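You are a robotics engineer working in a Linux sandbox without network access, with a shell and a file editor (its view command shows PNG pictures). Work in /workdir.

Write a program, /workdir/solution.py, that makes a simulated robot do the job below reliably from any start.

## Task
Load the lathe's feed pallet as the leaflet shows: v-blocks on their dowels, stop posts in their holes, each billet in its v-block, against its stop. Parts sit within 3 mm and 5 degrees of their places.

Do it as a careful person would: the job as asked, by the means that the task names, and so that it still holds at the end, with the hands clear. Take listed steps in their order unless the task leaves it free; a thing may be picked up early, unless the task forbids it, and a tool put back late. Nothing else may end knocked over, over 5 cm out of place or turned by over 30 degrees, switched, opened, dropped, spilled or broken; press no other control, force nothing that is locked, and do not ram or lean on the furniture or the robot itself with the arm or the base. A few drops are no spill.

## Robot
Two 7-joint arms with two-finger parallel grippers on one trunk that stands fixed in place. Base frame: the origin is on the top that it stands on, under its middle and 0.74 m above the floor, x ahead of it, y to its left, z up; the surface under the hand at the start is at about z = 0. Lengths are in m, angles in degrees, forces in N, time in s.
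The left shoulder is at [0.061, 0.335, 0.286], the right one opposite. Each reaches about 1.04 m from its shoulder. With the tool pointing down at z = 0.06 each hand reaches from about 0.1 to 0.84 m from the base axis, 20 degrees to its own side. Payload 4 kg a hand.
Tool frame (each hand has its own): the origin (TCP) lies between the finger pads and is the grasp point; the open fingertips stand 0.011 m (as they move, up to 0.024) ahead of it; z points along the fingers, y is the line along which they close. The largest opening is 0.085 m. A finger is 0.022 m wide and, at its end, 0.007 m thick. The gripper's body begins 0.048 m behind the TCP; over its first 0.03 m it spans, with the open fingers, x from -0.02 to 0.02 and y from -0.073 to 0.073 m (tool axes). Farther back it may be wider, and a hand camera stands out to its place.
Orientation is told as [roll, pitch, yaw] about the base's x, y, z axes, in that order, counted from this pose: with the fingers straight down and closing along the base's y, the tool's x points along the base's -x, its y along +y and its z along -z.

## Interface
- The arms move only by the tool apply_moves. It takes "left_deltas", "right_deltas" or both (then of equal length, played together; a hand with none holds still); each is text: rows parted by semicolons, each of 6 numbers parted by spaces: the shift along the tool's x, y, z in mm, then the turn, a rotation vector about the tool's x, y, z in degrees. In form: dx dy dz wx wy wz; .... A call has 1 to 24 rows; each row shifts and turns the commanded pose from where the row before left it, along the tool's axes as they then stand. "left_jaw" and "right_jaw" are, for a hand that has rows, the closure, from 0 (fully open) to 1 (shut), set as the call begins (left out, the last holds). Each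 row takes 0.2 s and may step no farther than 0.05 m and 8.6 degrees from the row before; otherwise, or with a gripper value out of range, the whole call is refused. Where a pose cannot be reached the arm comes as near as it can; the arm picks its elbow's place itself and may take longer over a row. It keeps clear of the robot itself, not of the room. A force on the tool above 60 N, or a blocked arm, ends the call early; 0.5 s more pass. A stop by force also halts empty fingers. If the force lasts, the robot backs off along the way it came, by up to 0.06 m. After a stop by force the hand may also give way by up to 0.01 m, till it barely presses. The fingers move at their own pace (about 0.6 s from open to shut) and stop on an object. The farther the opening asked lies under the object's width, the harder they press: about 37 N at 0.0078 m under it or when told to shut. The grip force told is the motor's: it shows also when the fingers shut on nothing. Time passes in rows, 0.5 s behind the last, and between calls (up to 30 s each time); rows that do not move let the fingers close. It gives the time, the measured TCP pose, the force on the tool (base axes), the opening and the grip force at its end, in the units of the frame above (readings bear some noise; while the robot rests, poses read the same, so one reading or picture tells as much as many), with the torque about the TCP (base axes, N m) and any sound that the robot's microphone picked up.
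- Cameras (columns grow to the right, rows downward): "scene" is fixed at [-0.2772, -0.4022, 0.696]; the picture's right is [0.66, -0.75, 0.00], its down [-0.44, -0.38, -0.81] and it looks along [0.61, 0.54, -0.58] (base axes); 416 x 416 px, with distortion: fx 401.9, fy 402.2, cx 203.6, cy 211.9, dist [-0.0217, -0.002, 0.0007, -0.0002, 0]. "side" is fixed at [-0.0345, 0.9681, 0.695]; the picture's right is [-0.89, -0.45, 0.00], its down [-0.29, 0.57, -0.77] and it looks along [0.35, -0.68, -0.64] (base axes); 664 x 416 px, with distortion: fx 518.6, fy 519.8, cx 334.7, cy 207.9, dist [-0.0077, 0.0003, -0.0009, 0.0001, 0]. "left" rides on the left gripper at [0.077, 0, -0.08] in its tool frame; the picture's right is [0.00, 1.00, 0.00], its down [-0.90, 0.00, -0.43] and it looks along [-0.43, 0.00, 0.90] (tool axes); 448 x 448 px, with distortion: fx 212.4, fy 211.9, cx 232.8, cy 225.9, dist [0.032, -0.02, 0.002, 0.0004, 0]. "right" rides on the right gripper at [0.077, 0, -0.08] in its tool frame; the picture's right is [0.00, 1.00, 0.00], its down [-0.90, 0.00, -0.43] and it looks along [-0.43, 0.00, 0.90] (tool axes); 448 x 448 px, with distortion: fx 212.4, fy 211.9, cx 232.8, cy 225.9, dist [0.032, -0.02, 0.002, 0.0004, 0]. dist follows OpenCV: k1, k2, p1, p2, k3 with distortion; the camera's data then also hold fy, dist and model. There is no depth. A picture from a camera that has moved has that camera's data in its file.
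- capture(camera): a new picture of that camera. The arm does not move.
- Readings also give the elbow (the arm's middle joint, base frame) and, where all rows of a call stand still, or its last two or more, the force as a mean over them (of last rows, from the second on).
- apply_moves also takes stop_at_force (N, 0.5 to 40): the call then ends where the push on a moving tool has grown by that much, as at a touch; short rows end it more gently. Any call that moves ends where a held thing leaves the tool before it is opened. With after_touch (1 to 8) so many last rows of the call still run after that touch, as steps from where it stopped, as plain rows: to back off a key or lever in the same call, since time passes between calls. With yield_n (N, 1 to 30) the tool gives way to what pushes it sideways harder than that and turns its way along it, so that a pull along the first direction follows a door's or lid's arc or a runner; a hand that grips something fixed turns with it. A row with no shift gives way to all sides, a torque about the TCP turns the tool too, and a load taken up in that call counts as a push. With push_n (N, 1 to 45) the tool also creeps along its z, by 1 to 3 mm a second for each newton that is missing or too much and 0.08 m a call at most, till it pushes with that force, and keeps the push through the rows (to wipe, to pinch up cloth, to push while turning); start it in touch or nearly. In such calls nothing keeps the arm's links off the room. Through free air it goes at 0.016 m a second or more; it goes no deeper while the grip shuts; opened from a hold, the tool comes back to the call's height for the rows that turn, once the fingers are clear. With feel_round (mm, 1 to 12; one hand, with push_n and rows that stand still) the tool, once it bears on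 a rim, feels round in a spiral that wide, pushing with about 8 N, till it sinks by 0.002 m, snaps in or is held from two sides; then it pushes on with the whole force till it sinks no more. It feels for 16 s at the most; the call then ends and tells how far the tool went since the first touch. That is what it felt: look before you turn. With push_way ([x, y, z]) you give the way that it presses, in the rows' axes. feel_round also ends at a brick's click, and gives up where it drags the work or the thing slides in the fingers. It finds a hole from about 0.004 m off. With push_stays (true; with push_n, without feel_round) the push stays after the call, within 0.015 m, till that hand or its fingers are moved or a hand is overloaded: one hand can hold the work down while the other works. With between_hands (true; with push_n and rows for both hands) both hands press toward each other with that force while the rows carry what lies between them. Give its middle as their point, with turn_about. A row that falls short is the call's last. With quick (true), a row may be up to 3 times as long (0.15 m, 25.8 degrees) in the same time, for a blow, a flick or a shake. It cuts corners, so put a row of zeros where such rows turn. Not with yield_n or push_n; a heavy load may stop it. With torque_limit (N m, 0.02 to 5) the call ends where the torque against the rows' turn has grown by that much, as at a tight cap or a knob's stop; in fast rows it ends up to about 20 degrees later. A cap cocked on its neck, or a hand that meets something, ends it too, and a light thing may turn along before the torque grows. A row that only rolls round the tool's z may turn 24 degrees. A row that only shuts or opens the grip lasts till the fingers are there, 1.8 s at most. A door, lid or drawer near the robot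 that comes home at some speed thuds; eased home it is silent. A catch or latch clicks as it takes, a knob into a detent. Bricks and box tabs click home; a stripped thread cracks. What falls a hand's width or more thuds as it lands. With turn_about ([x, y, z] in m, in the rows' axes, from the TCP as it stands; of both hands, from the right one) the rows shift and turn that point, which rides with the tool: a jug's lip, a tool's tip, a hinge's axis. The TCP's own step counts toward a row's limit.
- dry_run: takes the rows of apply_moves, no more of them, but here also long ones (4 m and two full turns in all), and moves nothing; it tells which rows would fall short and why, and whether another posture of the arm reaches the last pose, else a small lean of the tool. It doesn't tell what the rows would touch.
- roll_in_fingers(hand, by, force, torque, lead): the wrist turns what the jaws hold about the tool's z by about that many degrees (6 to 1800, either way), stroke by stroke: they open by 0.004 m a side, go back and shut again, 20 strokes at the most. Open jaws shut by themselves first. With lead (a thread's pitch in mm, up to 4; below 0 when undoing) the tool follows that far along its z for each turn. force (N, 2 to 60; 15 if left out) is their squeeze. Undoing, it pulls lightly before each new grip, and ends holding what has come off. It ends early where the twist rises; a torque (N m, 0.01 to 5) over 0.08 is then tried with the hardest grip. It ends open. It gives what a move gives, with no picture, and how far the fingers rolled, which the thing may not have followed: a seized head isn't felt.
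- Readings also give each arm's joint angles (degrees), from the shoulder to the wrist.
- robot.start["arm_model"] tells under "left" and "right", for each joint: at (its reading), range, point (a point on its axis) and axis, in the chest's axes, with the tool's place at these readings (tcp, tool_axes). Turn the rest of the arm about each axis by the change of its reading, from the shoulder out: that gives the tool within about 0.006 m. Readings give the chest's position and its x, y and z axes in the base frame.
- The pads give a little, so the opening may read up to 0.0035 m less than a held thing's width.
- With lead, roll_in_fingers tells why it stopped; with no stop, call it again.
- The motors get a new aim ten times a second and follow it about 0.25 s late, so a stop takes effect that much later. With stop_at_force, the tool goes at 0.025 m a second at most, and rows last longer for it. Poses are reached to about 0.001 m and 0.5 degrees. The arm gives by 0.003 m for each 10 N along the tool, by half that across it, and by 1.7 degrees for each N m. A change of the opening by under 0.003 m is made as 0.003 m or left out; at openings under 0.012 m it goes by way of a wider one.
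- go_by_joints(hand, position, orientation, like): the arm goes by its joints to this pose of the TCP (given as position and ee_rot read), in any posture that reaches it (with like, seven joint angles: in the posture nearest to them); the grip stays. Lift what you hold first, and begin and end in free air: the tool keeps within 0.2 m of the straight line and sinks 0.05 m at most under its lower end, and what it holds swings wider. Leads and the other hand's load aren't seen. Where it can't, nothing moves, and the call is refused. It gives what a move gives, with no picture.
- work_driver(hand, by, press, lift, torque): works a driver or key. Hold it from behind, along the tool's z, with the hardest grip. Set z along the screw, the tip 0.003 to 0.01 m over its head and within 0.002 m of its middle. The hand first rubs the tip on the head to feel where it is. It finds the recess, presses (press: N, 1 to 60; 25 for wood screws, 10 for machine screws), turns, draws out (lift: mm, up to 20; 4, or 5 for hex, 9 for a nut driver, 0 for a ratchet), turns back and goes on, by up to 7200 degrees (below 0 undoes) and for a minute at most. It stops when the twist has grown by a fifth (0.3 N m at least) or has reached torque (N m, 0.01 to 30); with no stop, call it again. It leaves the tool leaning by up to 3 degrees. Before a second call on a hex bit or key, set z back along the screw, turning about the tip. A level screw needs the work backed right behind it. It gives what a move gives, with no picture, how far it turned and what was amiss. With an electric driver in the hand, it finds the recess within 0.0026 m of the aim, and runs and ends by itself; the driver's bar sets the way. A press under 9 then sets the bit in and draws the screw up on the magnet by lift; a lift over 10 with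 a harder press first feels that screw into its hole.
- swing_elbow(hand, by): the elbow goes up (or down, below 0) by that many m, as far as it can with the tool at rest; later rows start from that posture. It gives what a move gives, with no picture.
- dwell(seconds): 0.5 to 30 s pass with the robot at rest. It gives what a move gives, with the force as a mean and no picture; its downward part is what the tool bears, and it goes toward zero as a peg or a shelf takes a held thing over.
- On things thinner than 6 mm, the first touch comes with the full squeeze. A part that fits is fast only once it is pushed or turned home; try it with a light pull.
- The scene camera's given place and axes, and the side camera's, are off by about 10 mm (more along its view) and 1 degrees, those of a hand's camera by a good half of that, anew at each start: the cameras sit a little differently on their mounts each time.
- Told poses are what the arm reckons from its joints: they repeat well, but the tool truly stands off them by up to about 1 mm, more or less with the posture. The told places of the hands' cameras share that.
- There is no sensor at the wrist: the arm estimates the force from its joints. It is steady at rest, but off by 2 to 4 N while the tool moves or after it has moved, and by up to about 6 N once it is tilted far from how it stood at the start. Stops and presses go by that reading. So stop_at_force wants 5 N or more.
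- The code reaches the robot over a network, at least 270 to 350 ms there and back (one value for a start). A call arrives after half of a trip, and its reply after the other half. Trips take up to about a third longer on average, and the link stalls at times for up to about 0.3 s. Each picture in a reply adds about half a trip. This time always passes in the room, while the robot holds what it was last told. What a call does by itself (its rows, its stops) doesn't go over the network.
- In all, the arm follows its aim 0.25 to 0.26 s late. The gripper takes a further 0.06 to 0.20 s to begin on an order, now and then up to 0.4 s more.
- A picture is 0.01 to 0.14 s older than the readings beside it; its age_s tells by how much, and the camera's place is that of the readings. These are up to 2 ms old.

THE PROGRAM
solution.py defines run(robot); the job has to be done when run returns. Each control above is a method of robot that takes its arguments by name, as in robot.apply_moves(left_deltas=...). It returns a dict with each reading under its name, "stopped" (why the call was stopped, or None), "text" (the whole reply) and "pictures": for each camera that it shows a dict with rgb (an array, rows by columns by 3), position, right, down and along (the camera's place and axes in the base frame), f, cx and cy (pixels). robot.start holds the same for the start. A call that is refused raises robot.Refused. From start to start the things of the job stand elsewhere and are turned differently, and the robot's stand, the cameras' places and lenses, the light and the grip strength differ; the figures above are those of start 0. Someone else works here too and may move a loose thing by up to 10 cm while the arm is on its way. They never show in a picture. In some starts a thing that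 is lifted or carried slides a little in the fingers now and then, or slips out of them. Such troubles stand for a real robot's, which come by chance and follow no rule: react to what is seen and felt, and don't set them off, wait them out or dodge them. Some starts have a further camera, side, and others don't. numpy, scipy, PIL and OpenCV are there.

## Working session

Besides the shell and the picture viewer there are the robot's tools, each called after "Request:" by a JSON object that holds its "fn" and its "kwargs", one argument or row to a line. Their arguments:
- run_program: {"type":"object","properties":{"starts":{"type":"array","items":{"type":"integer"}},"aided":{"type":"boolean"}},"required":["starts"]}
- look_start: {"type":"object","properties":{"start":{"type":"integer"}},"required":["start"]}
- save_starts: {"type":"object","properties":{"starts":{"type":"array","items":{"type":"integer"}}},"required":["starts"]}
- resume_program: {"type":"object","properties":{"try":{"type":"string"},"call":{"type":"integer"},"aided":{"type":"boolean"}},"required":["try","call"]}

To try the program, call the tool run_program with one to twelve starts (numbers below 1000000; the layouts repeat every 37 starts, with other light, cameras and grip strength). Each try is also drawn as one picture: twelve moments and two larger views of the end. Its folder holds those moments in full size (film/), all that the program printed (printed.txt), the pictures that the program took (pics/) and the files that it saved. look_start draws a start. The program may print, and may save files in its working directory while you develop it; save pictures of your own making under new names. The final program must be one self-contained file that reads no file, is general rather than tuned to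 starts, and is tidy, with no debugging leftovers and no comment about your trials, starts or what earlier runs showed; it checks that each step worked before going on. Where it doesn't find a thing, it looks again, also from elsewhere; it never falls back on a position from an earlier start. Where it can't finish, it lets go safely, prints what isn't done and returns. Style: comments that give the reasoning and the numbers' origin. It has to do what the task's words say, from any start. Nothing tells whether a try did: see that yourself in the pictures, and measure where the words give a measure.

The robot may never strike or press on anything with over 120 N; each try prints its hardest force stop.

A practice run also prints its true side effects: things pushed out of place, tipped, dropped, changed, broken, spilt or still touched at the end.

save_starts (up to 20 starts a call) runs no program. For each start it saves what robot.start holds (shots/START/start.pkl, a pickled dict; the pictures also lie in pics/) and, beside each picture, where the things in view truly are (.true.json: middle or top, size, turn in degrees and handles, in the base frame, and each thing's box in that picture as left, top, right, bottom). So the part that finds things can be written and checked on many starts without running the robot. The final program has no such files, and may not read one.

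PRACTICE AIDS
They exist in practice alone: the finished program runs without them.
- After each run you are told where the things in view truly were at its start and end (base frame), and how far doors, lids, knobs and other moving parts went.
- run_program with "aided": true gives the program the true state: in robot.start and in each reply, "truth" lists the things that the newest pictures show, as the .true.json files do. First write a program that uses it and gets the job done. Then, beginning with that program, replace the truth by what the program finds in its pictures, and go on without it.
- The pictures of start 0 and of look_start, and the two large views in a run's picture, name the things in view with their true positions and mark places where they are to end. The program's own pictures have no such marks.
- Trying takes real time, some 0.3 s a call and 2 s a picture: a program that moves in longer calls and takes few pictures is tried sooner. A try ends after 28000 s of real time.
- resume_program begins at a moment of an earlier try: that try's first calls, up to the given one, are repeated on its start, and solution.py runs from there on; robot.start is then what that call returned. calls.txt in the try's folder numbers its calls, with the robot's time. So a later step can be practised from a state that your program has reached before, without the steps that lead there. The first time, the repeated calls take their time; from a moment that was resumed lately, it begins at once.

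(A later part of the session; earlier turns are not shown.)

```bash
cd /workdir; cat dev/parts/f_parts.py dev/parts/f_search.py dev/parts/g_plan.py
```

```text
# ------------------------------------------------------- the parts and places

class Thing:
    """Something that is looked for: its shape, its colour and where it is."""

    def __init__(self, name, colour, shape, rests):
        self.name, self.colour, self.shape = name, colour, shape
        self.rests = rests      # how it may lie on the bench, the usual way first; see search()
        self.pose = None        # in the base frame; None while it is not known


class Part(Thing):
    """A thing that goes onto the pallet."""

    step = 0            # of the leaflet
    depth = 0.010       # how far past the centre of a hold the fingertips go
    lead = 0.0          # how far over its seat it first meets the pallet
    doubt = ()          # how far off a found pose may be, along and about the base's axes
    holds = ()          # (centre, closing direction, width, cost)
    spins = ()          # turns that leave it looking the same
    ranging = 1.0       # how well one picture tells its distance, compared with its bearing

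    def __init__(self, name, colour, shape, rests, station, y, z):
        super().__init__(name, colour, shape, rests)
        self.station = station
        self.place = shift(PITCH * (station - 2), y, PLATE_TOP + z)     # on the pallet
        self.held = self.done = False
        self.last_seen = None       # a point near which to look when the pose is lost
        self.tries = 0
        self.failures = []          # (side, tool pose) of grips that did not work

    def lying(self, vector):
        """Turned by a rotation vector and set on the bench."""
        return shift(0, 0, -carry(turn(vector), self.shape.corners)[:, 2].min()) @ turn(vector)

    def normal(self, pose):
        """The same pose, told in the way that the holds expect."""
        return pose

    def offset(self, seat):
        """How far it is from a seat: distance and angle."""
        angle = min(apart(self.pose, seat @ spin)[1] for spin in self.spins)
        return norm(carry(self.pose, self.shape.middle) - carry(seat, self.shape.middle)), angle


class Block(Part):
    step, lead, doubt = 1, DOWEL_TOP - PLATE_TOP, (0.004, 0.004, 0.001, 0, 0, 12)
    spins = (np.eye(4), turn(180 * Z))
    # By its sides; by the ends of its body, in the middle or at one cheek; by its lugs.
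    holds = ((GROOVE * Z, X, 0.048, 0), (0.018 * Z, Y, 0.040, 2), ((0.016, 0, 0.023), Y, 0.040, 5),
             ((-0.016, 0, 0.023), Y, 0.040, 5), (0.005 * Z, Y, 0.074, 8))

    def __init__(self, station, colour, height):
        super().__init__(f"{colour} v-block", colour, block_shape(height), [], station, BLOCK_Y, 0)
        half, whole = range(0, 180, 60), range(0, 360, 60)
        self.rests = [(np.eye(4), half), (self.lying(90 * Y), whole),
                      (self.lying(180 * Y), half), (self.lying(126 * X), whole)]


class Round(Part):
    """A part that is round about its z.  Shiny rims look narrower than they are, and so farther off."""

    ranging = 0.1

    def normal(self, pose):
        return pose @ turn(heading(-pose[2, :2]) * Z) if abs(pose[2, 2]) < 0.8 else pose     # x points down

    def offset(self, seat):
        angle = min(np.degrees(np.arccos(min(1, self.pose[:3, 2] @ (seat @ spin)[:3, 2]))) for spin in self.spins)
        return super().offset(seat)[0], angle


class Post(Round):
    step, lead, doubt = 2, SPIGOT, (0.003, 0.003, 0.001, 1, 1, 0)
    spins = [turn(a * Z) for a in range(0, 360, 30)]
    holds = [(height * Z, turn(a * Z)[:3, 0], 2 * POST_RADIUS, cost)
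             for a in range(0, 180, 30) for height, cost in ((0.039, 0), (0.028, 1))]

    def __init__(self, station, hole):
        super().__init__(f"stop post {station + 1}", "steel", post_shape(), [], station, hole, 0)
        self.rests = [(self.lying(90 * Y), (0, 180)), (shift(SPIGOT * Z), (0,)), (self.lying(180 * Y), (0,))]


class Billet(Round):
    lead, doubt = 0.008, (0.004, 0.004, 0.004, 6, 6, 4)
    spins = [turn(flip * X) @ turn(roll * Z) for flip in (0, 180) for roll in (0, 18, -18)]

    def __init__(self, station, metal, length, diameter, hole, block_height):
        axis = GROOVE + diameter / np.sqrt(2)       # its height in the 90 degree groove
        super().__init__(f"{metal} billet", metal, billet_shape(length, diameter), [],
                         station, hole - POST_RADIUS - length / 2, axis)
        self.place = self.place @ turn(90 * Z) @ turn(90 * Y)
        self.step = 3 if hole == FAR_HOLE else 4
        self.depth = min(self.depth, axis - block_height - 0.001)       # the fingertips must clear the block
        self.rests = [(shift(0.005 * Z) @ self.lying(90 * Y), (0,))]    # on the bench, or 10 mm up on its rack
        self.holds = [(along * Z, turn(roll * Z)[:3, 1], diameter, abs(along) / 0.005 + abs(roll) / 10)
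                      for along in (0, 0.012, -0.012) for roll in (0, 18, -18)]


def make_parts():
    parts = []
    for station, (colour, height, metal, length, diameter) in enumerate(PLAN):
        hole = FAR_HOLE if length > 0.1 else NEAR_HOLE
        parts += [Block(station, colour, height), Post(station, hole),
                  Billet(station, metal, length, diameter, hole, height)]
    return sorted(parts, key=lambda part: part.step)


RACK, LEAFLET = rack_shape(), leaflet_shape()

# The robot's own columns and the foot of its camera pole, as the hand cameras show them.
ROBOT = [(Shape(drum(0.05, 0, 0.34)), shift(0.06, y, 0)) for y in (-0.33, 0.33)]
ROBOT.append((Shape(drum(0.055, 0, 0.16)), np.eye(4)))

# The post rack is screwed to the bench, so the bench is told from it, with x toward the wall.
BENCH_TOP = (shift(-0.125, 0.025, 0), 0.41, 0.61)
WALL = Shape(box((0.32, 0.5), (-2, 2), (0, 1.5)))
BILLET_RACK = Shape(box((-0.24, 0.07), (-0.34, -0.28), (0, 0.008)))


# ------------------------------------------------------------------- finding

# Ranges of log(red/green), log(green/blue) and log(brightness), each counted from the bench
# top's own, which takes out the light and the camera's colour cast.  Bare metal mirrors the
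# grey bench, so it is told by its stripes instead: by how it differs from its surroundings.
COLOURS = {
    "pallet": ((-0.12, 0.08), (-0.25, 0.02), (-1.3, -0.2)),
    "wood": ((0.12, 0.45), (0.15, 0.6), (-0.6, 0.7)),
    "blue": ((-1.2, -0.22), (-1.2, -0.28), (-2, 2)),
    "green": ((-1.5, -0.35), (0.2, 1.0), (-2, 2)),
    "red": ((0.6, 2.0), (-0.2, 0.3), (-2, 2)),
    "yellow": ((-0.05, 0.45), (0.6, 3.0), (-2, 2)),
    "white": ((-0.08, 0.08), (-0.08, 0.1), (0.2, 2)),
    "brass": ((-0.02, 0.4), (0.35, 2.0), (-2, 2)),
    "copper": ((0.28, 0.8), (0.15, 0.7), (-2, 2)),
    "nylon": ((-0.06, 0.1), (-0.04, 0.16), (0.25, 2)),
    "aluminium": ((-0.09, 0.09), (-0.12, 0.08), (-1, 2)),
    "steel": ((-0.12, 0.09), (-0.2, 0.06), (-1.2, 1)),
}
BARE_METAL = ("aluminium", "steel")
CELL = 0.004


class Map:
    """Pictures laid onto a level plane, so that things show in their true size and from all sides at once.

    An area is a level frame and the half lengths of a rectangle about its origin.
    Each cell tells, from 0 to 1, how far the views agree that it has the thing's colour.
    """

    def __init__(self, thing, views, area, height, others):
        self.shape = thing.shape
        self.frame = area[0] @ shift(-area[1], -area[2], 0)
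        xs, ys = np.meshgrid(*(np.arange(0, 2 * half, CELL) for half in area[1:]))
        points = carry(self.frame, np.c_[xs.ravel(), ys.ravel(), np.full(xs.size, height)])
        low, high = np.array(COLOURS[thing.colour]).T
        total, cover = np.zeros(xs.shape), 0.02
        for view in views:
            local = carry(inv(view.eye), points)
            uv = view.pixels(local).reshape(*xs.shape, 2)
            # near and steep sight counts most
            weight = (view.eye[2, 3] - height) ** 2 / norm(local, axis=1) ** 3 * (local[:, 2] > 0.02)
            weight = weight.reshape(xs.shape) * sample(view.open_pixels(others), uv)
            rgb = sample(view.rgb, uv)
            tone = tones(rgb) - view.camera.bench
            tone[rgb.min(2) > 235] = (0, 0, 0.5)        # where the picture burns out, it is white
            fits = np.clip(0.5 + np.minimum(tone - low, high - tone) / (0.05, 0.05, 0.15), 0, 1).prod(2)
            if thing.colour in BARE_METAL:
                level = np.where(weight > 0, np.clip(128 + 80 * tone[..., 2], 0, 255), 128).astype(np.uint8)
                above = (level.astype(float) - cv2.medianBlur(level, 25)) / 80
                # a shadow is only dark; metal has a highlight within its width
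                fits *= np.clip(abs(above) / 0.15 - 0.3, 0, 1) * np.clip(maximum_filter(fits * above, 7) / 0.2, 0, 1)
            total, cover = total + weight * fits, cover + weight
        self.cells = (total / cover).astype(np.float32)

    def stencil(self, pose):
        """Weights that average over the footprint, less the average over a band round it."""
        half = int(self.shape.radius / CELL) + 8
        inside = np.zeros((2 * half + 1, 2 * half + 1), np.uint8)
        for solid in self.shape.solids:
            corners = (solid - self.shape.middle) @ pose[:2, :3].T / CELL + half
            cv2.fillConvexPoly(inside, cv2.convexHull(np.rint(corners).astype(np.int32)), 1)
        band = cv2.dilate(inside, np.ones((9, 9))) - cv2.dilate(inside, np.ones((3, 3)))
        return inside / inside.sum() - band / band.sum()

    def match(self, pose):
        """Near 1 where the thing, so placed, covers a patch of its colour; 0 on an even ground."""
        pose = inv(self.frame) @ pose
        stencil = self.stencil(pose)
        centre = tuple(carry(pose, self.shape.middle)[:2] / CELL)
        return float((cv2.getRectSubPix(self.cells, stencil.shape, centre) * stencil).sum())

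    def spots(self, rest, count):
        """The poses that match best, for a thing that lies as in rest, turned any way."""
        turns = [turn(yaw * Z) @ rest for yaw in np.arange(0, 360, 4 if self.shape.radius > 0.1 else 10)]
        stencils = [self.stencil(pose) for pose in turns[:len(turns) // 2]]
        matches = np.array([cv2.filter2D(self.cells, -1, s, borderType=cv2.BORDER_CONSTANT) for s in stencils])
        best = matches.max(0)
        tops = np.argwhere((best == maximum_filter(best, 9)) & (best > max(0.12, 0.6 * best.max())))
        spots = []
        for row, column in sorted(tops, key=lambda top: -best[tuple(top)])[:count]:
            pose = turns[matches[:, row, column].argmax()]
            middle = carry(pose, self.shape.middle)
            spots.append(self.frame @ shift(column * CELL - middle[0], row * CELL - middle[1], 0) @ pose)
        return spots


def tones(rgb):
    red, green, blue = np.moveaxis(np.log(rgb + 4), -1, 0)
    return np.stack([red - green, green - blue, (red + green + blue) / 3], axis=-1)


def bench_tones(views):
    """The tones of the bench top: it fills most of the ground before the robot."""
    points = box(np.arange(0.05, 0.6, 0.02), np.arange(-0.25, 0.5, 0.02), (0,))
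    seen = np.vstack([tones(sample(v.rgb, v.project(points[v.sees(points)])[None]))[0] for v in views])
    return np.median(seen[(cdist(seen[::10], seen) < 0.1).sum(1).argsort()[-20:] * 10], axis=0)


def best_views(views, shape, pose, others, count, least=0.2):
    """The views that show most of a thing, and largest."""
    points = carry(pose, shape.skin[::max(1, len(shape.skin) // 40)])
    worth = [v.sees(points, others).mean() ** 3 / norm(v.eye[:3, 3] - pose[:3, 3]) for v in views]
    return [views[k] for k in np.argsort(worth)[::-1][:count] if worth[k] > least]


def search(thing, views, area, others, rests, doubt, sights=3):
    """Where a thing most likely is, by its colour and its edges together; None if nowhere.

    rests are the ways it may lie, each with the turns that its footprint cannot tell apart.
    The score is the edges' support times the colour's match: true finds have 0.3 to 0.8.
    """
    best = (0.22, None)
    for rest, yaws in rests:
        ground = Map(thing, views, area, carry(rest, thing.shape.middle)[2], others)
        for spot in ground.spots(rest, 3):
            near = best_views(views, thing.shape, spot, others, sights)
            pivot = shift(carry(spot, thing.shape.middle))
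            for yaw in yaws if near else ():
                pose, support = fit_pose(near, thing.shape, pivot @ turn(yaw * Z) @ inv(pivot) @ spot, doubt, others)
                best = max(best, (support * ground.match(pose), pose), key=lambda found: found[0])
    return best


# ------------------------------------------------------------------ planning

PAD_HALF = 0.011        # half a finger's width
LEANS = (0, 8, -8, 16, -16, 25, -25, 35, -35, 45, -45, 55, -55)
HOVER = 0.06            # height over a grip or a seat at which free moves end


def raised(T, height):
    return shift(0, 0, height) @ T


def backed(T, distance):
    """The tool drawn back between its pads, as nearly straight up as they allow."""
    return shift(distance * unit(Z - T[2, 1] * T[:3, 1])) @ T


def hand_points(T, gap):
    return carry(T, hand_shape(round(gap * 1000)).skin)


def effort(side, T):
    """How little a tool pose is liked: upright and well within reach is best."""
    lean = np.degrees(np.arccos(np.clip(-T[2, 2], -1, 1)))
    if lean > 65:
        return np.inf
    worst = max(strain(side, T), strain(side, raised(T, HOVER)))
    return (lean / 25) ** 2 + 2 * worst ** 2 if worst < 1 else np.inf


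def crowding(side, T, width, opening, obstacles, least=0.0005):
    """A cost for little room round the hand as it comes, grips and leaves; infinite where it would touch."""
    if clearance(link_points(side, T), obstacles, 0.08) < 0.07:
        return np.inf
    closed = hand_points(T, width)
    if closed[:, 2].min() < least or clearance(closed, obstacles, 0.003) < least:
        return np.inf
    points = np.vstack([hand_points(backed(T, h), opening) for h in (0, 0.012, 0.03, HOVER)])
    room = clearance(points, obstacles, 0.006)
    return (0.006 - room) / 0.004 if min(room, points[:, 2].min()) > least else np.inf


def grasps(part):
    """(cost, tool pose, width) for the ways to hold a part as it now lies."""
    for centre, across, width, cost in part.holds:
        centre, across = carry(part.pose, centre), part.pose[:3, :3] @ across
        if abs(across[2]) > 0.45:
            continue
        down = unit(across[2] * across - Z)
        deepest = min(part.depth, centre[2] - 0.003 - abs(across[2]) * (width / 2 + 0.012))
        for (depth, extra), lean, sign in itertools.product(((deepest, 0), (deepest / 2, 1)), LEANS, (1, -1)):
            if depth < 0.0015:
                continue
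            # The pads' lowest corner lies depth under the centre, and the centre
            # lies in the middle of the span of the pads that reaches below it.
            fingers = turn(lean * across)[:3, :3] @ down
            sine, cosine = abs(np.sin(np.radians(lean))), np.cos(np.radians(lean))
            span = min(2 * PAD_HALF, depth / max(sine, 1e-6))
            bite = (depth - span / 2 * sine) / cosine
            low_side = np.sign(lean) * np.cross(fingers, across)
            T = shift(centre - (fingertip(width) - bite) * fingers - (PAD_HALF - span / 2) * low_side)
            T[:3, :3] = np.c_[np.cross(sign * across, fingers), sign * across, fingers]
            yield cost + extra + (2 * PAD_HALF - span) / 0.010, T, width


def best_put(side, part, grip, width, seats, obstacles, limit=np.inf, least=0.0005):
    """The cheapest way to set a held part on one of seats, (cost, pose): cost and the part's pose."""
    options = [(cost + effort(side, seat @ spin @ inv(grip)), seat @ spin)
               for cost, seat in seats for spin in part.spins]
    best = (np.inf, None)
    for cost, pose in sorted(options, key=lambda o: o[0]):
        if cost >= min(limit, best[0]):
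            break
        cost += crowding(side, pose @ inv(grip), width, width + 0.008, obstacles, least)
        if cost < best[0]:
            best = (cost, pose)
    return best


def best_move(part, seats, obstacles, handicap):
    """The cheapest (cost, side, tool pose, width, opening) that takes a part to one of seats.

    obstacles are given for each side; handicap(side, tool pose) is an added cost.
    """
    options = [(cost + handicap(side, T) + effort(side, T), side, T, width)
               for cost, T, width in grasps(part) for side in SHOULDER]
    best = (np.inf,)
    for cost, side, T, width in sorted(options, key=lambda o: o[0]):
        if cost >= best[0]:
            break
        if clearance(hand_points(T, width + 0.003), [(part.shape, part.pose)], 0.001) < 0:
            continue
        put = best_put(side, part, inv(T) @ part.pose, width, seats, obstacles[side], best[0] - cost)[0]
        for play, extra in ((0.016, 0), (0.007, 1)):
            opening = min(width + play, OPEN)
            if cost + put + extra < best[0]:
                total = cost + put + extra + crowding(side, T, width, opening, obstacles[side])
                if total < best[0]:
                    best = (total, side, T, width, opening)
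    return best


def route(arm, goal, obstacles, gap):
    """Poses from where the arm is to goal, at the lowest level that is clear; None if there is none."""
    side = arm.side
    cloud = hand_shape(round(gap * 1000)).skin
    if arm.load:
        cloud = np.vstack([cloud, carry(arm.grip, arm.load.shape.skin)])

    def room(T):
        points = carry(T, cloud)
        return min(points[:, 2].min(), clearance(points, obstacles, 0.02),
                   clearance(link_points(side, T), obstacles, 0.08) - 0.06)

    # Near its two ends a path may be as tight, and as near the joints' limits, as the ends are.
    ends = [(T[:3, 3], room(T) - 0.002) for T in (arm.aim, goal)]
    limit = max(1, strain(side, arm.aim) + 0.1)

    def free(T):
        need = min([0.018] + [least + 0.15 * norm((T[:3, 3] - at)[:2]) for at, least in ends])
        return strain(side, T) <= limit and room(T) >= need

    start, end = to_polar(side, arm.aim), to_polar(side, goal)
    for level, radius in [(level, radius) for level in (0, 0.11, 0.14, 0.18, 0.24, 0.33, 0.40)
                          for radius in (None, 0.36, 0.5)]:
        lifted = [np.r_[p[:2], max(p[2], level), p[3:]] for p in (start, end)]
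        detour = [np.r_[radius, p[1:]] for p in lifted] if radius else []
        poses = polar_path(side, [start, lifted[0], *detour, lifted[1], end], 0.03)
        if all(free(T) for T in poses):
            return poses or [goal]
    return None
```

```bash
cd /workdir; cat dev/parts/h_scene.py
```

```text
# ----------------------------------------------------------------- the scene

SURE = 0.5      # seen from near by, true fits have a support of 0.55 to 0.9, false ones under 0.4


class Scene:
    """Where everything is, as far as the pictures have shown it."""

    def __init__(self):
        self.pallet = Thing("pallet", "pallet", pallet_shape(), [(np.eye(4), (0, 180))])
        self.rack = Thing("post rack", "wood", full_rack_shape(), [(np.eye(4), (0,))])
        self.parts = make_parts()
        self.bench = None                               # its top, as an area
        self.fixtures = list(ROBOT)
        self.backdrop = []                              # fixtures that hide no part

    def sights(self, *without):
        """What may hide a thing, or be mistaken for it."""
        return self.fixtures + [(thing.shape, thing.pose) for thing in (self.pallet, *self.parts)
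                                if thing.pose is not None and thing not in without]

    def obstacles(self, *without):
        return self.backdrop + self.sights(*without)

    def parking(self, side):
        """Where an idle hand waits: out on its own side, as far as the wall allows."""
        for bearing in (60, 30, 0, -15):
            T = from_polar(side, (0.34, MIRROR[side] * bearing, 0.40, 0, 0, 180))
            if clearance(np.vstack([hand_points(T, OPEN), link_points(side, T)]), self.backdrop, 0.1) > 0.075:
                break
        return T

    def barriers(self, side, *without):
        """All that an arm has to keep clear of."""
        return self.obstacles(*without) + arm_body(OTHER[side], self.parking(OTHER[side]))

    def seat(self, part):
        return self.pallet.pose @ part.place

    def set_pallet(self, pose):
        for part in self.parts:
            if part.done:
                part.pose = pose @ inv(self.pallet.pose) @ part.pose
        self.pallet.pose = pose

    def find_fixtures(self, views):
        """Pallet and rack, roughly: until the cameras are calibrated, each is fitted to one view."""
        area = (shift(0.35, 0, 0), 0.65, 0.75)          # all that is within reach
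        for thing in (self.pallet, self.rack):
            if thing.pose is None:
                doubt = (0.006, 0.006, 0.008, 0.5, 0.5, 2)
                pose = search(thing, views, area, self.sights(), thing.rests, doubt, 1)[1]
                if pose is None:
                    return False
                thing.pose = shift(*pose[:2, 3], 0) @ turn(heading(pose[:3, 0]) * Z)
            area = (thing.pose, 0.5, 0.5)               # farther off stand the racks of other benches
        if carry(inv(self.rack.pose), self.pallet.pose[:3, 3])[0] > 0:      # the pallet lies before the rack
            self.rack.pose = self.rack.pose @ turn(180 * Z)
        self.furnish([self.rack.pose @ shift(0.065, y, 0) for y in (-0.11, 0.12)])
        return True

    def furnish(self, leaflets):
        frame = self.rack.pose
        self.bench = (frame @ BENCH_TOP[0], *BENCH_TOP[1:])
        self.fixtures = ROBOT + [(RACK, frame)] + [(LEAFLET, pose) for pose in leaflets]
        self.backdrop = [(WALL, frame), (BILLET_RACK, frame)]

    def refine_fixtures(self, views):
        """The rack with its posts, and the leaflet, which stands some 0.09 behind it."""
        near = best_views(views, self.rack.shape, self.rack.pose, (), 4)
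        frame = self.rack.pose = fit_pose(near, self.rack.shape, self.rack.pose, (0.006, 0.006, 0, 0, 0, 2))[0]
        for post, y in zip([part for part in self.parts if isinstance(part, Post)], RACK_HOLES):
            post.pose = frame @ shift(0, y, RACK_TOP)
        near = best_views(views, LEAFLET, frame @ shift(0.09, 0.05, 0), (), 6, 0)
        pose, support = max((fit_pose(near, LEAFLET, frame @ shift(0.09, y, 0), (0.015, 0.02, 0, 0, 0, 2), axes=frame)
                             for y in np.arange(-0.15, 0.16, 0.05)), key=lambda fit: fit[1])
        self.furnish([pose] if support > SURE else [T for shape, T in self.fixtures if shape is LEAFLET])

    def missing(self):
        """The parts whose place is not known, those with the most telling colours first."""
        return sorted((part for part in self.parts if part.pose is None and not part.held),
                      key=lambda part: list(COLOURS).index(part.colour))

    def find(self, part, views, area, fallen=False):
        """Search an area for a part.  One that has fallen may lie any way up, and on the pallet."""
        if fallen:
            rests = [(raised(rest, level), yaws) for level in (0, PLATE_TOP) for rest, yaws in part.rests]
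            doubt, others = (0.004, 0.004, 0.005, 8, 8, 10), self.sights(part, self.pallet)
        else:
            rests, doubt, others = part.rests[:1], part.doubt, self.sights(part)
        pose = search(part, views, area, others, rests, doubt)[1]
        part.pose = None if pose is None else part.normal(pose)
        return pose is not None

    def refit(self, part, views, doubt):
        """Measure a part again where it is thought to be.  Returns the support."""
        pose, support = fit_pose(views, part.shape, part.pose, doubt, self.sights(part))
        if support > SURE:
            part.pose = part.normal(pose)
        return support

    def lose(self, part):
        part.last_seen = carry(part.pose, part.shape.middle)
        part.pose, part.done = None, False

    def check(self, part, view):
        """Whether a loose part is still there.  If not, it is searched for: it may have been moved by 0.1."""
        pose, support = fit_pose([view], part.shape, part.pose, part.doubt, self.sights(part))
        if support > SURE and norm(carry(pose, part.shape.middle) - carry(part.pose, part.shape.middle)) < 0.015:
            return True
        self.lose(part)
        self.find(part, [view], (shift(*part.last_seen[:2], 0), 0.15, 0.15))
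        return False

    def check_round(self, point, view, but):
        """Check the loose parts that lie near a point and in full view."""
        for part in self.parts:
            if part is not but and part.pose is not None and not part.done and norm(part.pose[:3, 3] - point) < 0.16:
                if view.sees(carry(part.pose, part.shape.skin), self.sights(part)).mean() > 0.8:
                    self.check(part, view)

    def check_pallet(self, view, held=()):
        """Measure the pallet again, and search for it if it has been moved.  Returns whether it was seen."""
        pallet = self.pallet
        pose, support = fit_pose([view], pallet.shape, pallet.pose, (0.003, 0.003, 0.001, 0, 0, 0.7),
                                 [*self.sights(pallet), *held])
        if support < SURE:
            pose = search(pallet, [view], (pallet.pose, 0.34, 0.24), [*self.fixtures, *held], pallet.rests,
                          (0.008, 0.008, 0.001, 0, 0, 2))[1]
        if pose is not None:
            self.set_pallet(pose)
        return pose is not None

    def stop_gap(self, billet, views, guess):
        """How far a billet in its groove is from its stop, and the support.  The groove fixes all else."""
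        seat = self.seat(billet)
        pose, support = fit_pose(views, billet.shape, seat @ shift(-guess * Z), (0.0004, 0.0004, 0.003, 0.3, 0.3, 0),
                                 self.sights(billet, self.pallet), axes=seat)
        return -(inv(seat) @ pose)[2, 3], support

    def seated(self, part, views):
        """Whether a part is seen in its place.

        A block or post that is not on its dowels or in its hole stands over 10 mm
        too high.  A billet may lie anywhere along its groove; 3 mm are allowed.
        """
        if self.refit(part, views, (0.002, 0.002, 0.002, 2, 2, 2)) < 0.45:
            return False
        distance, angle = part.offset(self.seat(part))
        near = distance < 0.006 and angle < 6
        return near and (not isinstance(part, Billet) or abs(self.stop_gap(part, views, 0)[0]) < 0.002)

    def grid(self, step, margin):
        frame, *halves = self.bench
        xs, ys = (np.linspace(margin - half, half - margin, round(2 * (half - margin) / step) + 1) for half in halves)
        return carry(frame, box(xs, ys, (0,)))

    def spare_seats(self, part):
        """(cost, pose) on free patches of the bench, where a part can be set down and taken anew."""
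        obstacles, points, spots = self.obstacles(part), self.grid(0.03, 0.10), {}
        tight = 60 * (0.12 - np.array([clearance(point[None] + 0.004 * Z, obstacles, 0.12) for point in points]))
        awkward = np.array([abs(norm((points - shoulder)[:, :2], axis=1) - 0.48) for shoulder in SHOULDER.values()])
        for costs in tight + 8 * awkward + 3 * awkward[::-1]:       # the two best patches for each arm
            for _ in range(2):
                best = costs.argmin()
                spots[best] = costs[best]
                costs[norm(points - points[best], axis=1) < 0.1] = np.inf
        seats = []
        for rest, _ in part.rests:
            upright = rest[2, :3] @ part.place[2, :3]       # 1 as on the pallet, 0 on its side
            rest = raised(rest, -carry(rest, part.shape.corners)[:, 2].min())
            seats += [(cost + 8 * (1 - upright), shift(points[k]) @ turn(yaw * Z) @ rest)
                      for k, cost in spots.items() for yaw in range(0, 360, 45) if upright > -0.1]
        return seats
```

```bash
cd /workdir; cat dev/parts/i_job.py; cat dev/stub.py
```

```text
# ------------------------------------------------------------------- the job

# Views of the bench from well over the leaflet's top (0.26), as polar poses of the left hand.
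SURVEY = [(0.34, -7, 0.40, 0, 0, 27), (0.33, 2, 0.40, -10, 0, 98),
          (0.23, -28, 0.38, 5, -9, 208), (0.44, -40, 0.36, 14, 5, 290)]
WIDER = [(0.50, -30, 0.38, 0, -10, 180), (0.52, 0, 0.38, 0, -10, 90), (0.36, 0, 0.38, 0, 0, 270)]
TOUCH = 8           # a force that is surely a touch: the reading drifts by up to 4 N in a move
TRIES = 7           # of fetching one part, before the job is given up


def mirrored(side, polar):
    s = MIRROR[side]
    return np.multiply(polar, (1, s, 1, s, 1, s)) + (0, 0, 0, 0, 0, 180 - 180 * s)


class Job:
    def __init__(self, robot):
        self.scene = Scene()
        self.arms = {side: Arm(robot, side) for side in SHOULDER}
        self.working = None         # the arm that has the bench; the other one is parked

    # ---- getting about

    def travel(self, arm, goal, gap=None):
        other = self.arms[OTHER[arm.side]]
        obstacles = self.scene.obstacles() + arm_body(other.side, other.pose)
        poses = route(arm, goal, obstacles, max(arm.gap, gap or 0))
        if poses is None:
            raise Trouble(f"no clear way for the {arm.side} hand")
        if not arm.follow(poses + [goal], gap):
            raise Trouble(f"the {arm.side} hand was {arm.stopped}")
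        arm.aim = arm.pose
        if apart(arm.pose, goal)[0] > 0.03:
            raise Trouble(f"the {arm.side} hand fell short")
        arm.reach(goal, 0.006)

    def park(self, arm):
        self.travel(arm, self.scene.parking(arm.side), OPEN)

    def use(self, side):
        if self.working not in (None, self.arms[side]):
            self.park(self.working)
        self.working = self.arms[side]
        return self.working

    def look_at(self, point, height, spin, sides=SHOULDER):
        """A view of a point of the bench, from a height or as near above it as there is room; or None."""
        def dislike(side):
            return abs(norm((point - SHOULDER[side])[:2]) - 0.45) + 0.1 * (self.arms[side] is not self.working)

        for extra, side in itertools.product((0, 0.08, 0.18), sorted(sides, key=dislike)):
            goal = pointing(side, point, height + extra, spin)
            obstacles = self.scene.barriers(side)
            if (strain(side, goal) < 0.9 and clearance(hand_points(goal, OPEN), obstacles) > 0.02
                    and clearance(link_points(side, goal), obstacles, 0.1) > 0.08):
                with suppress(Trouble):
                    self.travel(self.use(side), goal, OPEN)
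                    return self.working.look()
        return None

    # ---- finding things

    def survey(self, stops):
        """Views from high up, where no knowledge of the bench is needed."""
        views = []
        for side, arm in self.arms.items():
            for stop in stops:
                arm.follow(polar_path(side, [to_polar(side, arm.aim), mirrored(side, stop)], 0.04))
                arm.line(arm.aim)
                views.append(arm.look())
            arm.follow(polar_path(side, [to_polar(side, arm.aim), np.array((0.32, 0, 0.40, 0, 0, 180))], 0.04))
        return views

    def calibrate(self, side):
        """Find where a camera sits on its hand, from views of the pallet's rings from three sides."""
        arm, pallet = self.arms[side], self.scene.pallet
        views = []
        for stops in (((0.20, 180), (0.13, 280), (0.12, 180), (0.13, 80)), ((0.16, 130), (0.16, 230))):
            views += filter(None, [self.look_at(pallet.pose[:3, 3], *stop, [side]) for stop in stops])
            for flip in (0, 180) if len(views) > 2 else ():
                mount, pose, support = fit_mount(views, pallet.shape, pallet.pose @ turn(flip * Z))
                if support > 0.7:
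                    arm.camera.mount, pallet.pose = mount, pose
                    return views
        raise Trouble(f"the {side} camera could not be calibrated on the pallet")

    def begin(self):
        for side, arm in self.arms.items():
            first = from_polar(side, mirrored(side, SURVEY[0]))
            arm.line(shift(first[:3, 3] - arm.aim[:3, 3]) @ arm.aim, 0.04)
            arm.swing(first)
        views = self.survey(SURVEY)
        for arm in self.arms.values():
            arm.camera.bench = bench_tones([view for view in views if view.camera is arm.camera])
        if not self.scene.find_fixtures(views):
            views += self.survey(WIDER)
            if not self.scene.find_fixtures(views):
                raise Trouble("the pallet or the post rack was not found")
        self.working = self.arms["left"]
        for side in ("right", "left"):
            views += self.calibrate(side)
        self.scene.refine_fixtures(views)
        for part in self.scene.missing():
            self.scene.find(part, views, self.scene.bench)

    def hunt(self, part):
        """Look for a part round where it was last seen, then all over the bench."""
        scene, views = self.scene, []
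        if part.last_seen is not None:
            point = part.last_seen * (1, 1, 0)
            views += filter(None, [self.look_at(point, 0.16, spin) for spin in (240, 120)])
            if views and scene.find(part, views, (shift(point), 0.22, 0.22), fallen=True):
                return
        for point in scene.grid(0.3, 0.15):
            views += filter(None, [self.look_at(point, 0.25, 180)])
            if views and scene.find(part, views, scene.bench, fallen=part.last_seen is not None):
                return
        raise Trouble(f"the {part.name} was not found")

    # ---- fetching

    def plan(self, part):
        """The best (cost, side, tool pose, width, opening, detour) for taking a part toward its place."""
        def handicap(side, T):
            arm = self.arms[side]
            change = 0.3 + 0.2 if arm is not self.working else 0.002 * apart(arm.aim, T)[1]
            failed = [apart(T, U) for s, U in part.failures if s == side]
            return change + 3 * sum(distance < 0.02 and angle < 20 for distance, angle in failed)

        scene = self.scene
        obstacles = {side: scene.barriers(side, part) for side in SHOULDER}
        best = (*best_move(part, [(0, scene.seat(part))], obstacles, handicap), False)
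        if best[0] > 9:     # so awkward that it may be better to set it down and take it anew
            detour = best_move(part, scene.spare_seats(part), obstacles, handicap)
            if detour[0] + 5 < best[0]:
                best = (detour[0] + 5, *detour[1:], True)
        return best

    def peek(self, arm, T):
        """A pose over a grip and to one side, so that this view and the next give a part's height."""
        def room(U):
            return clearance(hand_points(U, OPEN), self.scene.obstacles(), 0.03) - 0.02 * strain(arm.side, U) ** 2

        best = max((backed(shift(y * T[:3, 1]) @ T, 0.09) for y in (-0.07, 0.07)), key=room)
        return best if room(best) > 0.012 else backed(T, 0.09)

    def approach(self, part, plan):
        """Bring the open fingers over a part, measuring it on the way.  Returns the plan as it then stands."""
        scene = self.scene
        for _ in range(4):
            if plan[0] == np.inf:
                break
            _, side, T, _, opening, _ = plan
            arm, views = self.use(side), []
            for stop, gap in ((self.peek(arm, T), OPEN), (backed(T, 0.04), opening)):
                part.failures.append((side, T))     # till it proves to be within reach
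                self.travel(arm, stop, gap)
                part.failures.pop()
                views.append(arm.look())
                scene.check_round(T[:3, 3], views[-1], part)
                there = scene.check(part, views[-1])
                if not there:
                    break
            if part.pose is None:
                raise Trouble(f"the {part.name} is not where it was")
            if there:
                scene.refit(part, views, part.doubt)
            plan = self.plan(part)
            if there and plan[0] < np.inf and plan[1] == side and np.less(apart(T, plan[2]), (0.025, 20)).all():
                return plan
        raise Trouble(f"there is no way to take the {part.name}")

    def take(self, part, plan):
        """Grip a part and lift it.  Returns whether it is to be set down on the bench first."""
        _, side, T, width, opening, detour = self.approach(part, plan)
        arm, grip = self.arms[side], inv(T) @ part.pose
        part.failures.append((side, T))             # till the part is up
        self.travel(arm, backed(T, 0.028), opening)
        arm.reach(backed(T, 0.028), 0.001)
        if not arm.line(T, 0.005, stop_at_force=TOUCH) and apart(arm.pose, T)[0] > 0.003:
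            raise Trouble(f"the fingers met something at the {part.name}")
        arm.fingers(0)
        if not width - 0.004 < arm.gap < width + 0.002:     # the pads give by up to 3.5 mm
            arm.fingers(opening)
            raise Trouble(f"the fingers did not close on the {part.name} as they should")
        grip[[0, 2], 3] = (inv(arm.pose) @ part.pose)[[0, 2], 3]    # the pads centre it and square it
        arm.load, arm.grip, arm.width = part, grip, width
        part.held, part.pose = True, None
        start = arm.aim
        # Slowly at first: it may have to come out of a hole or off its dowels.
        if not arm.follow([raised(start, h) for h in (0.004, 0.008, 0.013, 0.02, 0.03, 0.045, HOVER)]):
            raise Trouble(f"lifting the {part.name}, the hand was {arm.stopped}")
        part.failures.pop()
        return detour

    # ---- setting down

    def measure_load(self, arm, view):
        """Where the part sits in the fingers now: it may have slid between the pads, or turned there."""
        part = arm.load
        if not arm.holding():
            raise Trouble(f"the {part.name} has slipped out")
        ray = carry(arm.grip, part.shape.middle) - arm.camera.mount[:3, 3]
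        axes = view.hand @ turn(angle_about(Z, ray, Y) * Y)
        (pose, support), wide = (fit_pose([view], part.shape, view.hand @ arm.grip,
                                          (slide, 0.0005, slide * part.ranging, 0.7, tilt, 0.7), axes=axes)
                                 for slide, tilt in ((0.002, 2), (0.006, 10)))
        if wide[1] > support + 0.08:
            pose, support = wide
        if support > 0.4:
            arm.grip = inv(view.hand) @ pose

    def choose_seat(self, arm, seats):
        """The plan's margin may be used up by now: a fingertip that touches down first does no harm."""
        obstacles = self.scene.barriers(arm.side)
        seat = best_put(arm.side, arm.load, arm.grip, arm.width, seats, obstacles, least=-0.002)[1]
        if seat is None:
            raise Trouble(f"held as it is, the {arm.load.name} cannot be set down there")
        return seat

    def release(self, arm, seat):
        """Let go of the part and draw back.  Returns a view of it."""
        part, start = arm.load, arm.aim
        arm.fingers(min(arm.width + 0.008, OPEN))
        arm.load, part.held, part.pose = None, False, part.normal(seat)
        arm.follow([backed(start, h) for h in (0.005, 0.012, 0.02, 0.03, 0.04, 0.04)])
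        view = arm.look()
        arm.line(backed(start, HOVER))
        return view

    def set_aside(self, arm):
        """Set the held part down on a free patch of the bench."""
        part, scene = arm.load, self.scene
        seat = self.choose_seat(arm, scene.spare_seats(part))
        self.travel(arm, raised(seat @ inv(arm.grip), HOVER))
        view = arm.look()
        self.measure_load(arm, view)
        arm.reach(raised(seat @ inv(arm.grip), 0.012))
        arm.line(raised(seat @ inv(arm.grip), -0.003), 0.003, stop_at_force=TOUCH)
        self.release(arm, seat)

    def load(self, arm):
        """Set the held part in its place on the pallet."""
        part, scene = arm.load, self.scene
        short = -0.005 if isinstance(part, Billet) else 0   # a billet goes down well clear of its stop

        def tool(height):
            return scene.pallet.pose @ shift(0, short, height) @ place @ inv(arm.grip)

        def measure():
            view = arm.look()
            self.measure_load(arm, view)
            if not scene.check_pallet(view, [(part.shape, view.hand @ arm.grip)]):
                raise Trouble("the pallet is not where it was")

        def is_stuck():
            return arm.holding() and arm.pose[2, 3] - tool(0)[2, 3] > 0.004

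        for attempt in range(4):
            place = inv(scene.pallet.pose) @ self.choose_seat(arm, [(0, scene.seat(part))])
            self.travel(arm, tool(HOVER))
            measure()
            if not np.less(apart(arm.pose, tool(HOVER)), (0.010, 6)).all():
                continue        # the part has slid or the pallet was moved: the way down is planned anew
            arm.reach(tool(part.lead + 0.008))
            measure()
            arm.reach(tool(part.lead + 0.003), 0.0005)
            arm.line(tool(-0.005), 0.003, stop_at_force=TOUCH)
            for _ in range(5):
                if is_stuck():
                    arm.settle(tool(-0.003)[2, 3])
            if is_stuck() and attempt:
                arm.feel_in()
            if arm.holding() and not is_stuck():
                break
            arm.line(raised(arm.pose, HOVER), 0.01)
        else:
            raise Trouble(f"the {part.name} does not go into its place")
        if short:
            self.slide_home(arm)
        view = self.release(arm, scene.pallet.pose @ place)
        scene.check_pallet(view)
        part.done = scene.seated(part, [view])

    def slide_home(self, arm):
        """Slide a billet along its groove till it just touches the stop, which a push would tip in its hole."""
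        scene, part, view = self.scene, arm.load, arm.look()
        scene.check_pallet(view, [(part.shape, view.hand @ arm.grip)])
        felt = (inv(scene.seat(part)) @ view.hand @ arm.grip)[2, 3]
        gap, support = scene.stop_gap(part, [view], -felt)
        way = (gap if support > 0.4 else -felt) + 0.0003
        goal = shift(way * scene.pallet.pose[:3, 1] + 0.0003 * Z) @ arm.pose
        arm.aim = arm.pose
        arm.line(goal, 0.002)

    # ---- the whole

    def recover(self):
        """After a trouble: get the hand clear, and set down or account for what it held."""
        arm = self.working
        part = arm.load
        if part and not arm.holding():
            part.held, part.pose, arm.load = False, arm.pose @ arm.grip, None
            self.scene.lose(part)
        arm.aim = arm.pose
        rise = 0.12 - hand_points(arm.pose, arm.gap)[:, 2].min()
        if rise > 0:
            arm.line(raised(arm.aim, rise) if arm.load else backed(arm.aim, rise), 0.01)
        if arm.load:
            self.set_aside(arm)

    def advance(self, parts):
        """Deal with one of the parts of a step: the first that is easy to take, or else the easiest."""
        plans = []
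        for part in parts:
            if part.pose is None:
                part.tries += 1
                self.hunt(part)
            plans.append((self.plan(part), part))
            if plans[-1][0][0] < 3:
                break
        plan, part = min(plans, key=lambda option: option[0][0])
        part.tries += 1
        if self.take(part, plan):
            self.set_aside(self.working)
        else:
            self.load(self.working)

    def inspect(self):
        """Look the loaded pallet over; what has been nudged is done again."""
        scene = self.scene
        for stations in ((0, 1), (2, 3, 4)):
            point = carry(scene.pallet.pose, np.array([PITCH * (np.mean(stations) - 2), 0.02, 0]))
            views = list(filter(None, [self.look_at(point, 0.13, spin) for spin in (240, 120)]))
            if views and scene.check_pallet(views[-1]):
                for part in scene.parts:
                    if part.done and part.station in stations and not isinstance(part, Block):
                        part.done = scene.seated(part, views)

    def work(self):
        parts = self.scene.parts
        while todo := [part for part in parts if not part.done]:
            if max(part.tries for part in todo) >= TRIES:
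                return
            try:
                if self.working.load:
                    todo[0].tries += 1
                    self.recover()
                self.advance([part for part in todo if part.step == todo[0].step])
                if all(part.done for part in parts):
                    self.inspect()
            except Trouble as trouble:
                print(f"Trouble: {trouble}.")
                with suppress(Trouble):
                    self.recover()

    def finish(self):
        """Leave the hands empty and clear."""
        arm = self.working
        if arm and arm.load:
            arm.line(raised(arm.aim, -arm.aim[2, 3]), 0.01, stop_at_force=TOUCH)
            self.release(arm, arm.pose @ arm.grip)
        if arm:
            with suppress(Trouble):
                self.park(arm)


def run(robot):
    job = Job(robot)
    try:
        job.begin()
        job.work()
    except (Trouble, robot.Refused) as trouble:
        print(f"Giving up: {trouble}.")
    job.finish()
    left = [part.name for part in job.scene.parts if not part.done]
    print("Not done: " + ", ".join(left) if left else "The pallet is loaded.")


# ---- DEV OVERLAY
import pickle, traceback, sys, time as _time
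class Rec:
    def __init__(s, r):
        s.r = r; s.start = r.start; s.Refused = r.Refused; s.calls = []; s.truth = r.start.get('truth'); s.time = 0; s.known = {}
    def __getattr__(s, n):
        def f(**k):
            rep = getattr(s.r, n)(**k)
            s.calls.append((n, k, {a: ({c: {x: y for x, y in p.items() if x != 'rgb'} for c, p in b.items()} if a == 'pictures' and b else b) for a, b in rep.items()}))
            if rep.get('truth'): s.truth = rep['truth']
            s.time = rep.get('time', s.time)
            if rep.get('stopped') and 'as much as was asked' not in rep['stopped']: say('STOP', rep['stopped'][:300])
            snd = [l for l in (rep.get('text') or '').split('\n') if 'sound' in l.lower() or 'heard' in l.lower()]
            if snd: say('SOUND', snd[0][:150])
            return rep
        return f
def f3(v, k=1000): return '(' + ' '.join('%.1f' % (x * k) for x in v) + ')'
def say(*a): print('%d %.0fs' % (len(REC.calls), REC.time), *a, file=LOGF, flush=True)
def terr(th, pose):
    ts = [t for t in REC.truth or [] if th.name[:6] in t['name']]
    if pose is None or not ts: return ''
    c = carry(pose, th.shape.middle); t = min(ts, key=lambda t: norm(np.array(t['centre']) - c))
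    return 'err' + f3(c - np.array(t['centre'])) + ' tilt %s' % t.get('tilt')
def hook(cls, name, after=None, before=None):
    old = getattr(cls, name)
    def new(self, *a, **k):
        st = before(self, *a, **k) if before else None
        r = old(self, *a, **k)
        if after: after(self, r, st, *a, **k)
        return r
    setattr(cls, name, new)
_fp = fit_pose; LAST = []
def fit_pose(*a, **k):
    r = _fp(*a, **k); LAST.append(r); del LAST[:-4]; return r
_fm = fit_mount
def fit_mount(*a, **k):
    r = _fm(*a, **k); say('mount %.2f' % r[2], f3(twist(inv(CAMERA) @ r[0])[:3])); STATE['mounts'].append(r[0]); return r
_se = search
def search(th, *a, **k):
    r = _se(th, *a, **k); say('search', th.name, '%.2f' % r[0], 'None' if r[1] is None else f3(carry(r[1], th.shape.middle)) + ' up' + f3(r[1][2, :3], 1), terr(th, r[1])); return r
def moved(th, a, b): return 'moved' + f3(carry(b, th.shape.middle) - carry(a, th.shape.middle)) + '%.1fdeg' % apart(a, b)[1]
hook(Scene, 'refit', lambda s, r, st, p, *a: say('refit', p.name, '%.2f' % r, moved(p, st, LAST[-1][0]), terr(p, LAST[-1][0])), lambda s, p, *a: p.pose)
hook(Scene, 'check_pallet', lambda s, r, st, *a: say('pallet %.2f' % LAST[-1][1], moved(s.pallet, st, LAST[-1][0]), terr(s.pallet, s.pallet.pose)), lambda s, *a: s.pallet.pose)
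hook(Job, 'measure_load', lambda s, r, st, arm, v: say('inhand', arm.load.name, '%.2f/%.2f' % (LAST[-2][1], LAST[-1][1]), moved(arm.load, st, arm.grip), terr(arm.load, v.hand @ arm.grip), 'gap %.1f' % (arm.gap * 1e3)), lambda s, arm, v: arm.grip)
hook(Job, 'plan', lambda s, r, st, p: say('plan', p.name, '%.2f' % r[0], *((r[1], to_polar(r[1], r[2]).round(2).tolist(), r[3:]) if r[0] < np.inf else ())))
hook(Scene, 'seated', lambda s, r, st, p, v: say('SEATED' if r else 'NOT SEATED', p.name, '%.1fmm %.1fdeg' % (p.offset(s.seat(p))[0] * 1e3, p.offset(s.seat(p))[1])))
hook(Scene, 'stop_gap', lambda s, r, st, p, v, g: say('stopgap', p.name, 'guess %.1f seen %.1f sup %.2f' % (g * 1e3, r[0] * 1e3, r[1]), terr(p, LAST[-1][0])))
hook(Scene, 'check', lambda s, r, st, p, v: r or say('GONE', p.name))
hook(Arm, 'feel_in', lambda s, r, st: say('FEEL', f3(s.pose[:3, 3] - st[:3, 3]), REC.calls[-1][2]['text'][:0], s.stopped), lambda s: s.pose)
def _true(s, r, st, arm, v):
    ts = [t for t in REC.truth or [] if arm.load.name[:6] in t['name']]
    if ts:
        c = carry(v.hand @ arm.grip0, arm.load.shape.middle); t = min(ts, key=lambda t: norm(t['centre'] - c)); d = t['centre'] - c
        if norm(d) > .002: say('TRUESLIDE', arm.load.name, 'world', f3(d), 'tool', f3(d @ v.hand[:3, :3]), 'tilt', t['tilt'], 'foot/top', t['foot_top_z'])
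hook(Job, 'measure_load', _true)
hook(Job, 'take', lambda s, r, st, *a: setattr(s.working, 'grip0', s.working.grip.copy()))
hook(Arm, 'fingers', lambda s, r, st, g: g == 0 and say('shut gap %.1f' % (s.gap * 1e3), 'F', f3(s.force, 1), REC.calls[-1][2].get(s.side + '_grasp_force')))
def _line(s, r, st, goal, *a, **k):
    if k.get('stop_at_force'): say('guarded', 'free' if r else 'touch', 'off', f3(s.pose[:3, 3] - goal[:3, 3]), '%.1fdeg' % apart(s.pose, goal)[1], 'F', f3(s.force, 1))
hook(Arm, 'line', _line)
hook(Job, 'inspect', None, lambda s: say('INSPECT'))
hook(Job, 'hunt', None, lambda s, p: say('HUNT', p.name))
hook(Job, 'set_aside', None, lambda s, a: say('ASIDE', a.load.name))
_ti = Trouble.__init__
def _trouble(s, *a): Exception.__init__(s, *a); say('TROUBLE', *a)
Trouble.__init__ = _trouble
def snap(job, tag, part):
    S = job.scene
    STATE['snaps'].append(dict(call=len(REC.calls), tag=tag, part=S.parts.index(part), pallet=S.pallet.pose, rack=S.rack.pose, leaflets=[T for s, T in S.fixtures if s is LEAFLET],
        parts=[(p.pose, p.done, p.held, list(p.failures)) for p in S.parts], side=job.working.side, grip=job.working.grip, grip0=getattr(job.working, 'grip0', None), width=job.working.width))
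_ji = Job.__init__
def _jinit(s, r): _ji(s, r); globals()['JOB'] = s
Job.__init__ = _jinit
hook(Job, 'measure_load', None, lambda s, arm, v: snap(s, 'inhand', arm.load))
hook(Job, 'plan', None, lambda s, p: snap(s, 'plan', p))
hook(Job, 'hunt', None, lambda s, p: snap(s, 'hunt', p))
hook(Scene, 'seated', None, lambda s, p, v: snap(JOB, 'seated', p))
hook(Scene, 'refit', None, lambda s, p, *a: snap(JOB, 'refit', p))
_run = run; STATE = {'mounts': [], 'snaps': []}
def run(robot):
    global REC, LOGF
    REC = Rec(robot); LOGF = open('log.txt', 'w'); t0 = _time.process_time()
    try: _run(REC)
    except Exception: traceback.print_exc(file=sys.stdout); traceback.print_exc(file=LOGF)
    say('cpu %.0f' % (_time.process_time() - t0))
    pickle.dump(REC.calls, open('calls.pkl', 'wb')); pickle.dump(STATE, open('state.pkl', 'wb'))
```

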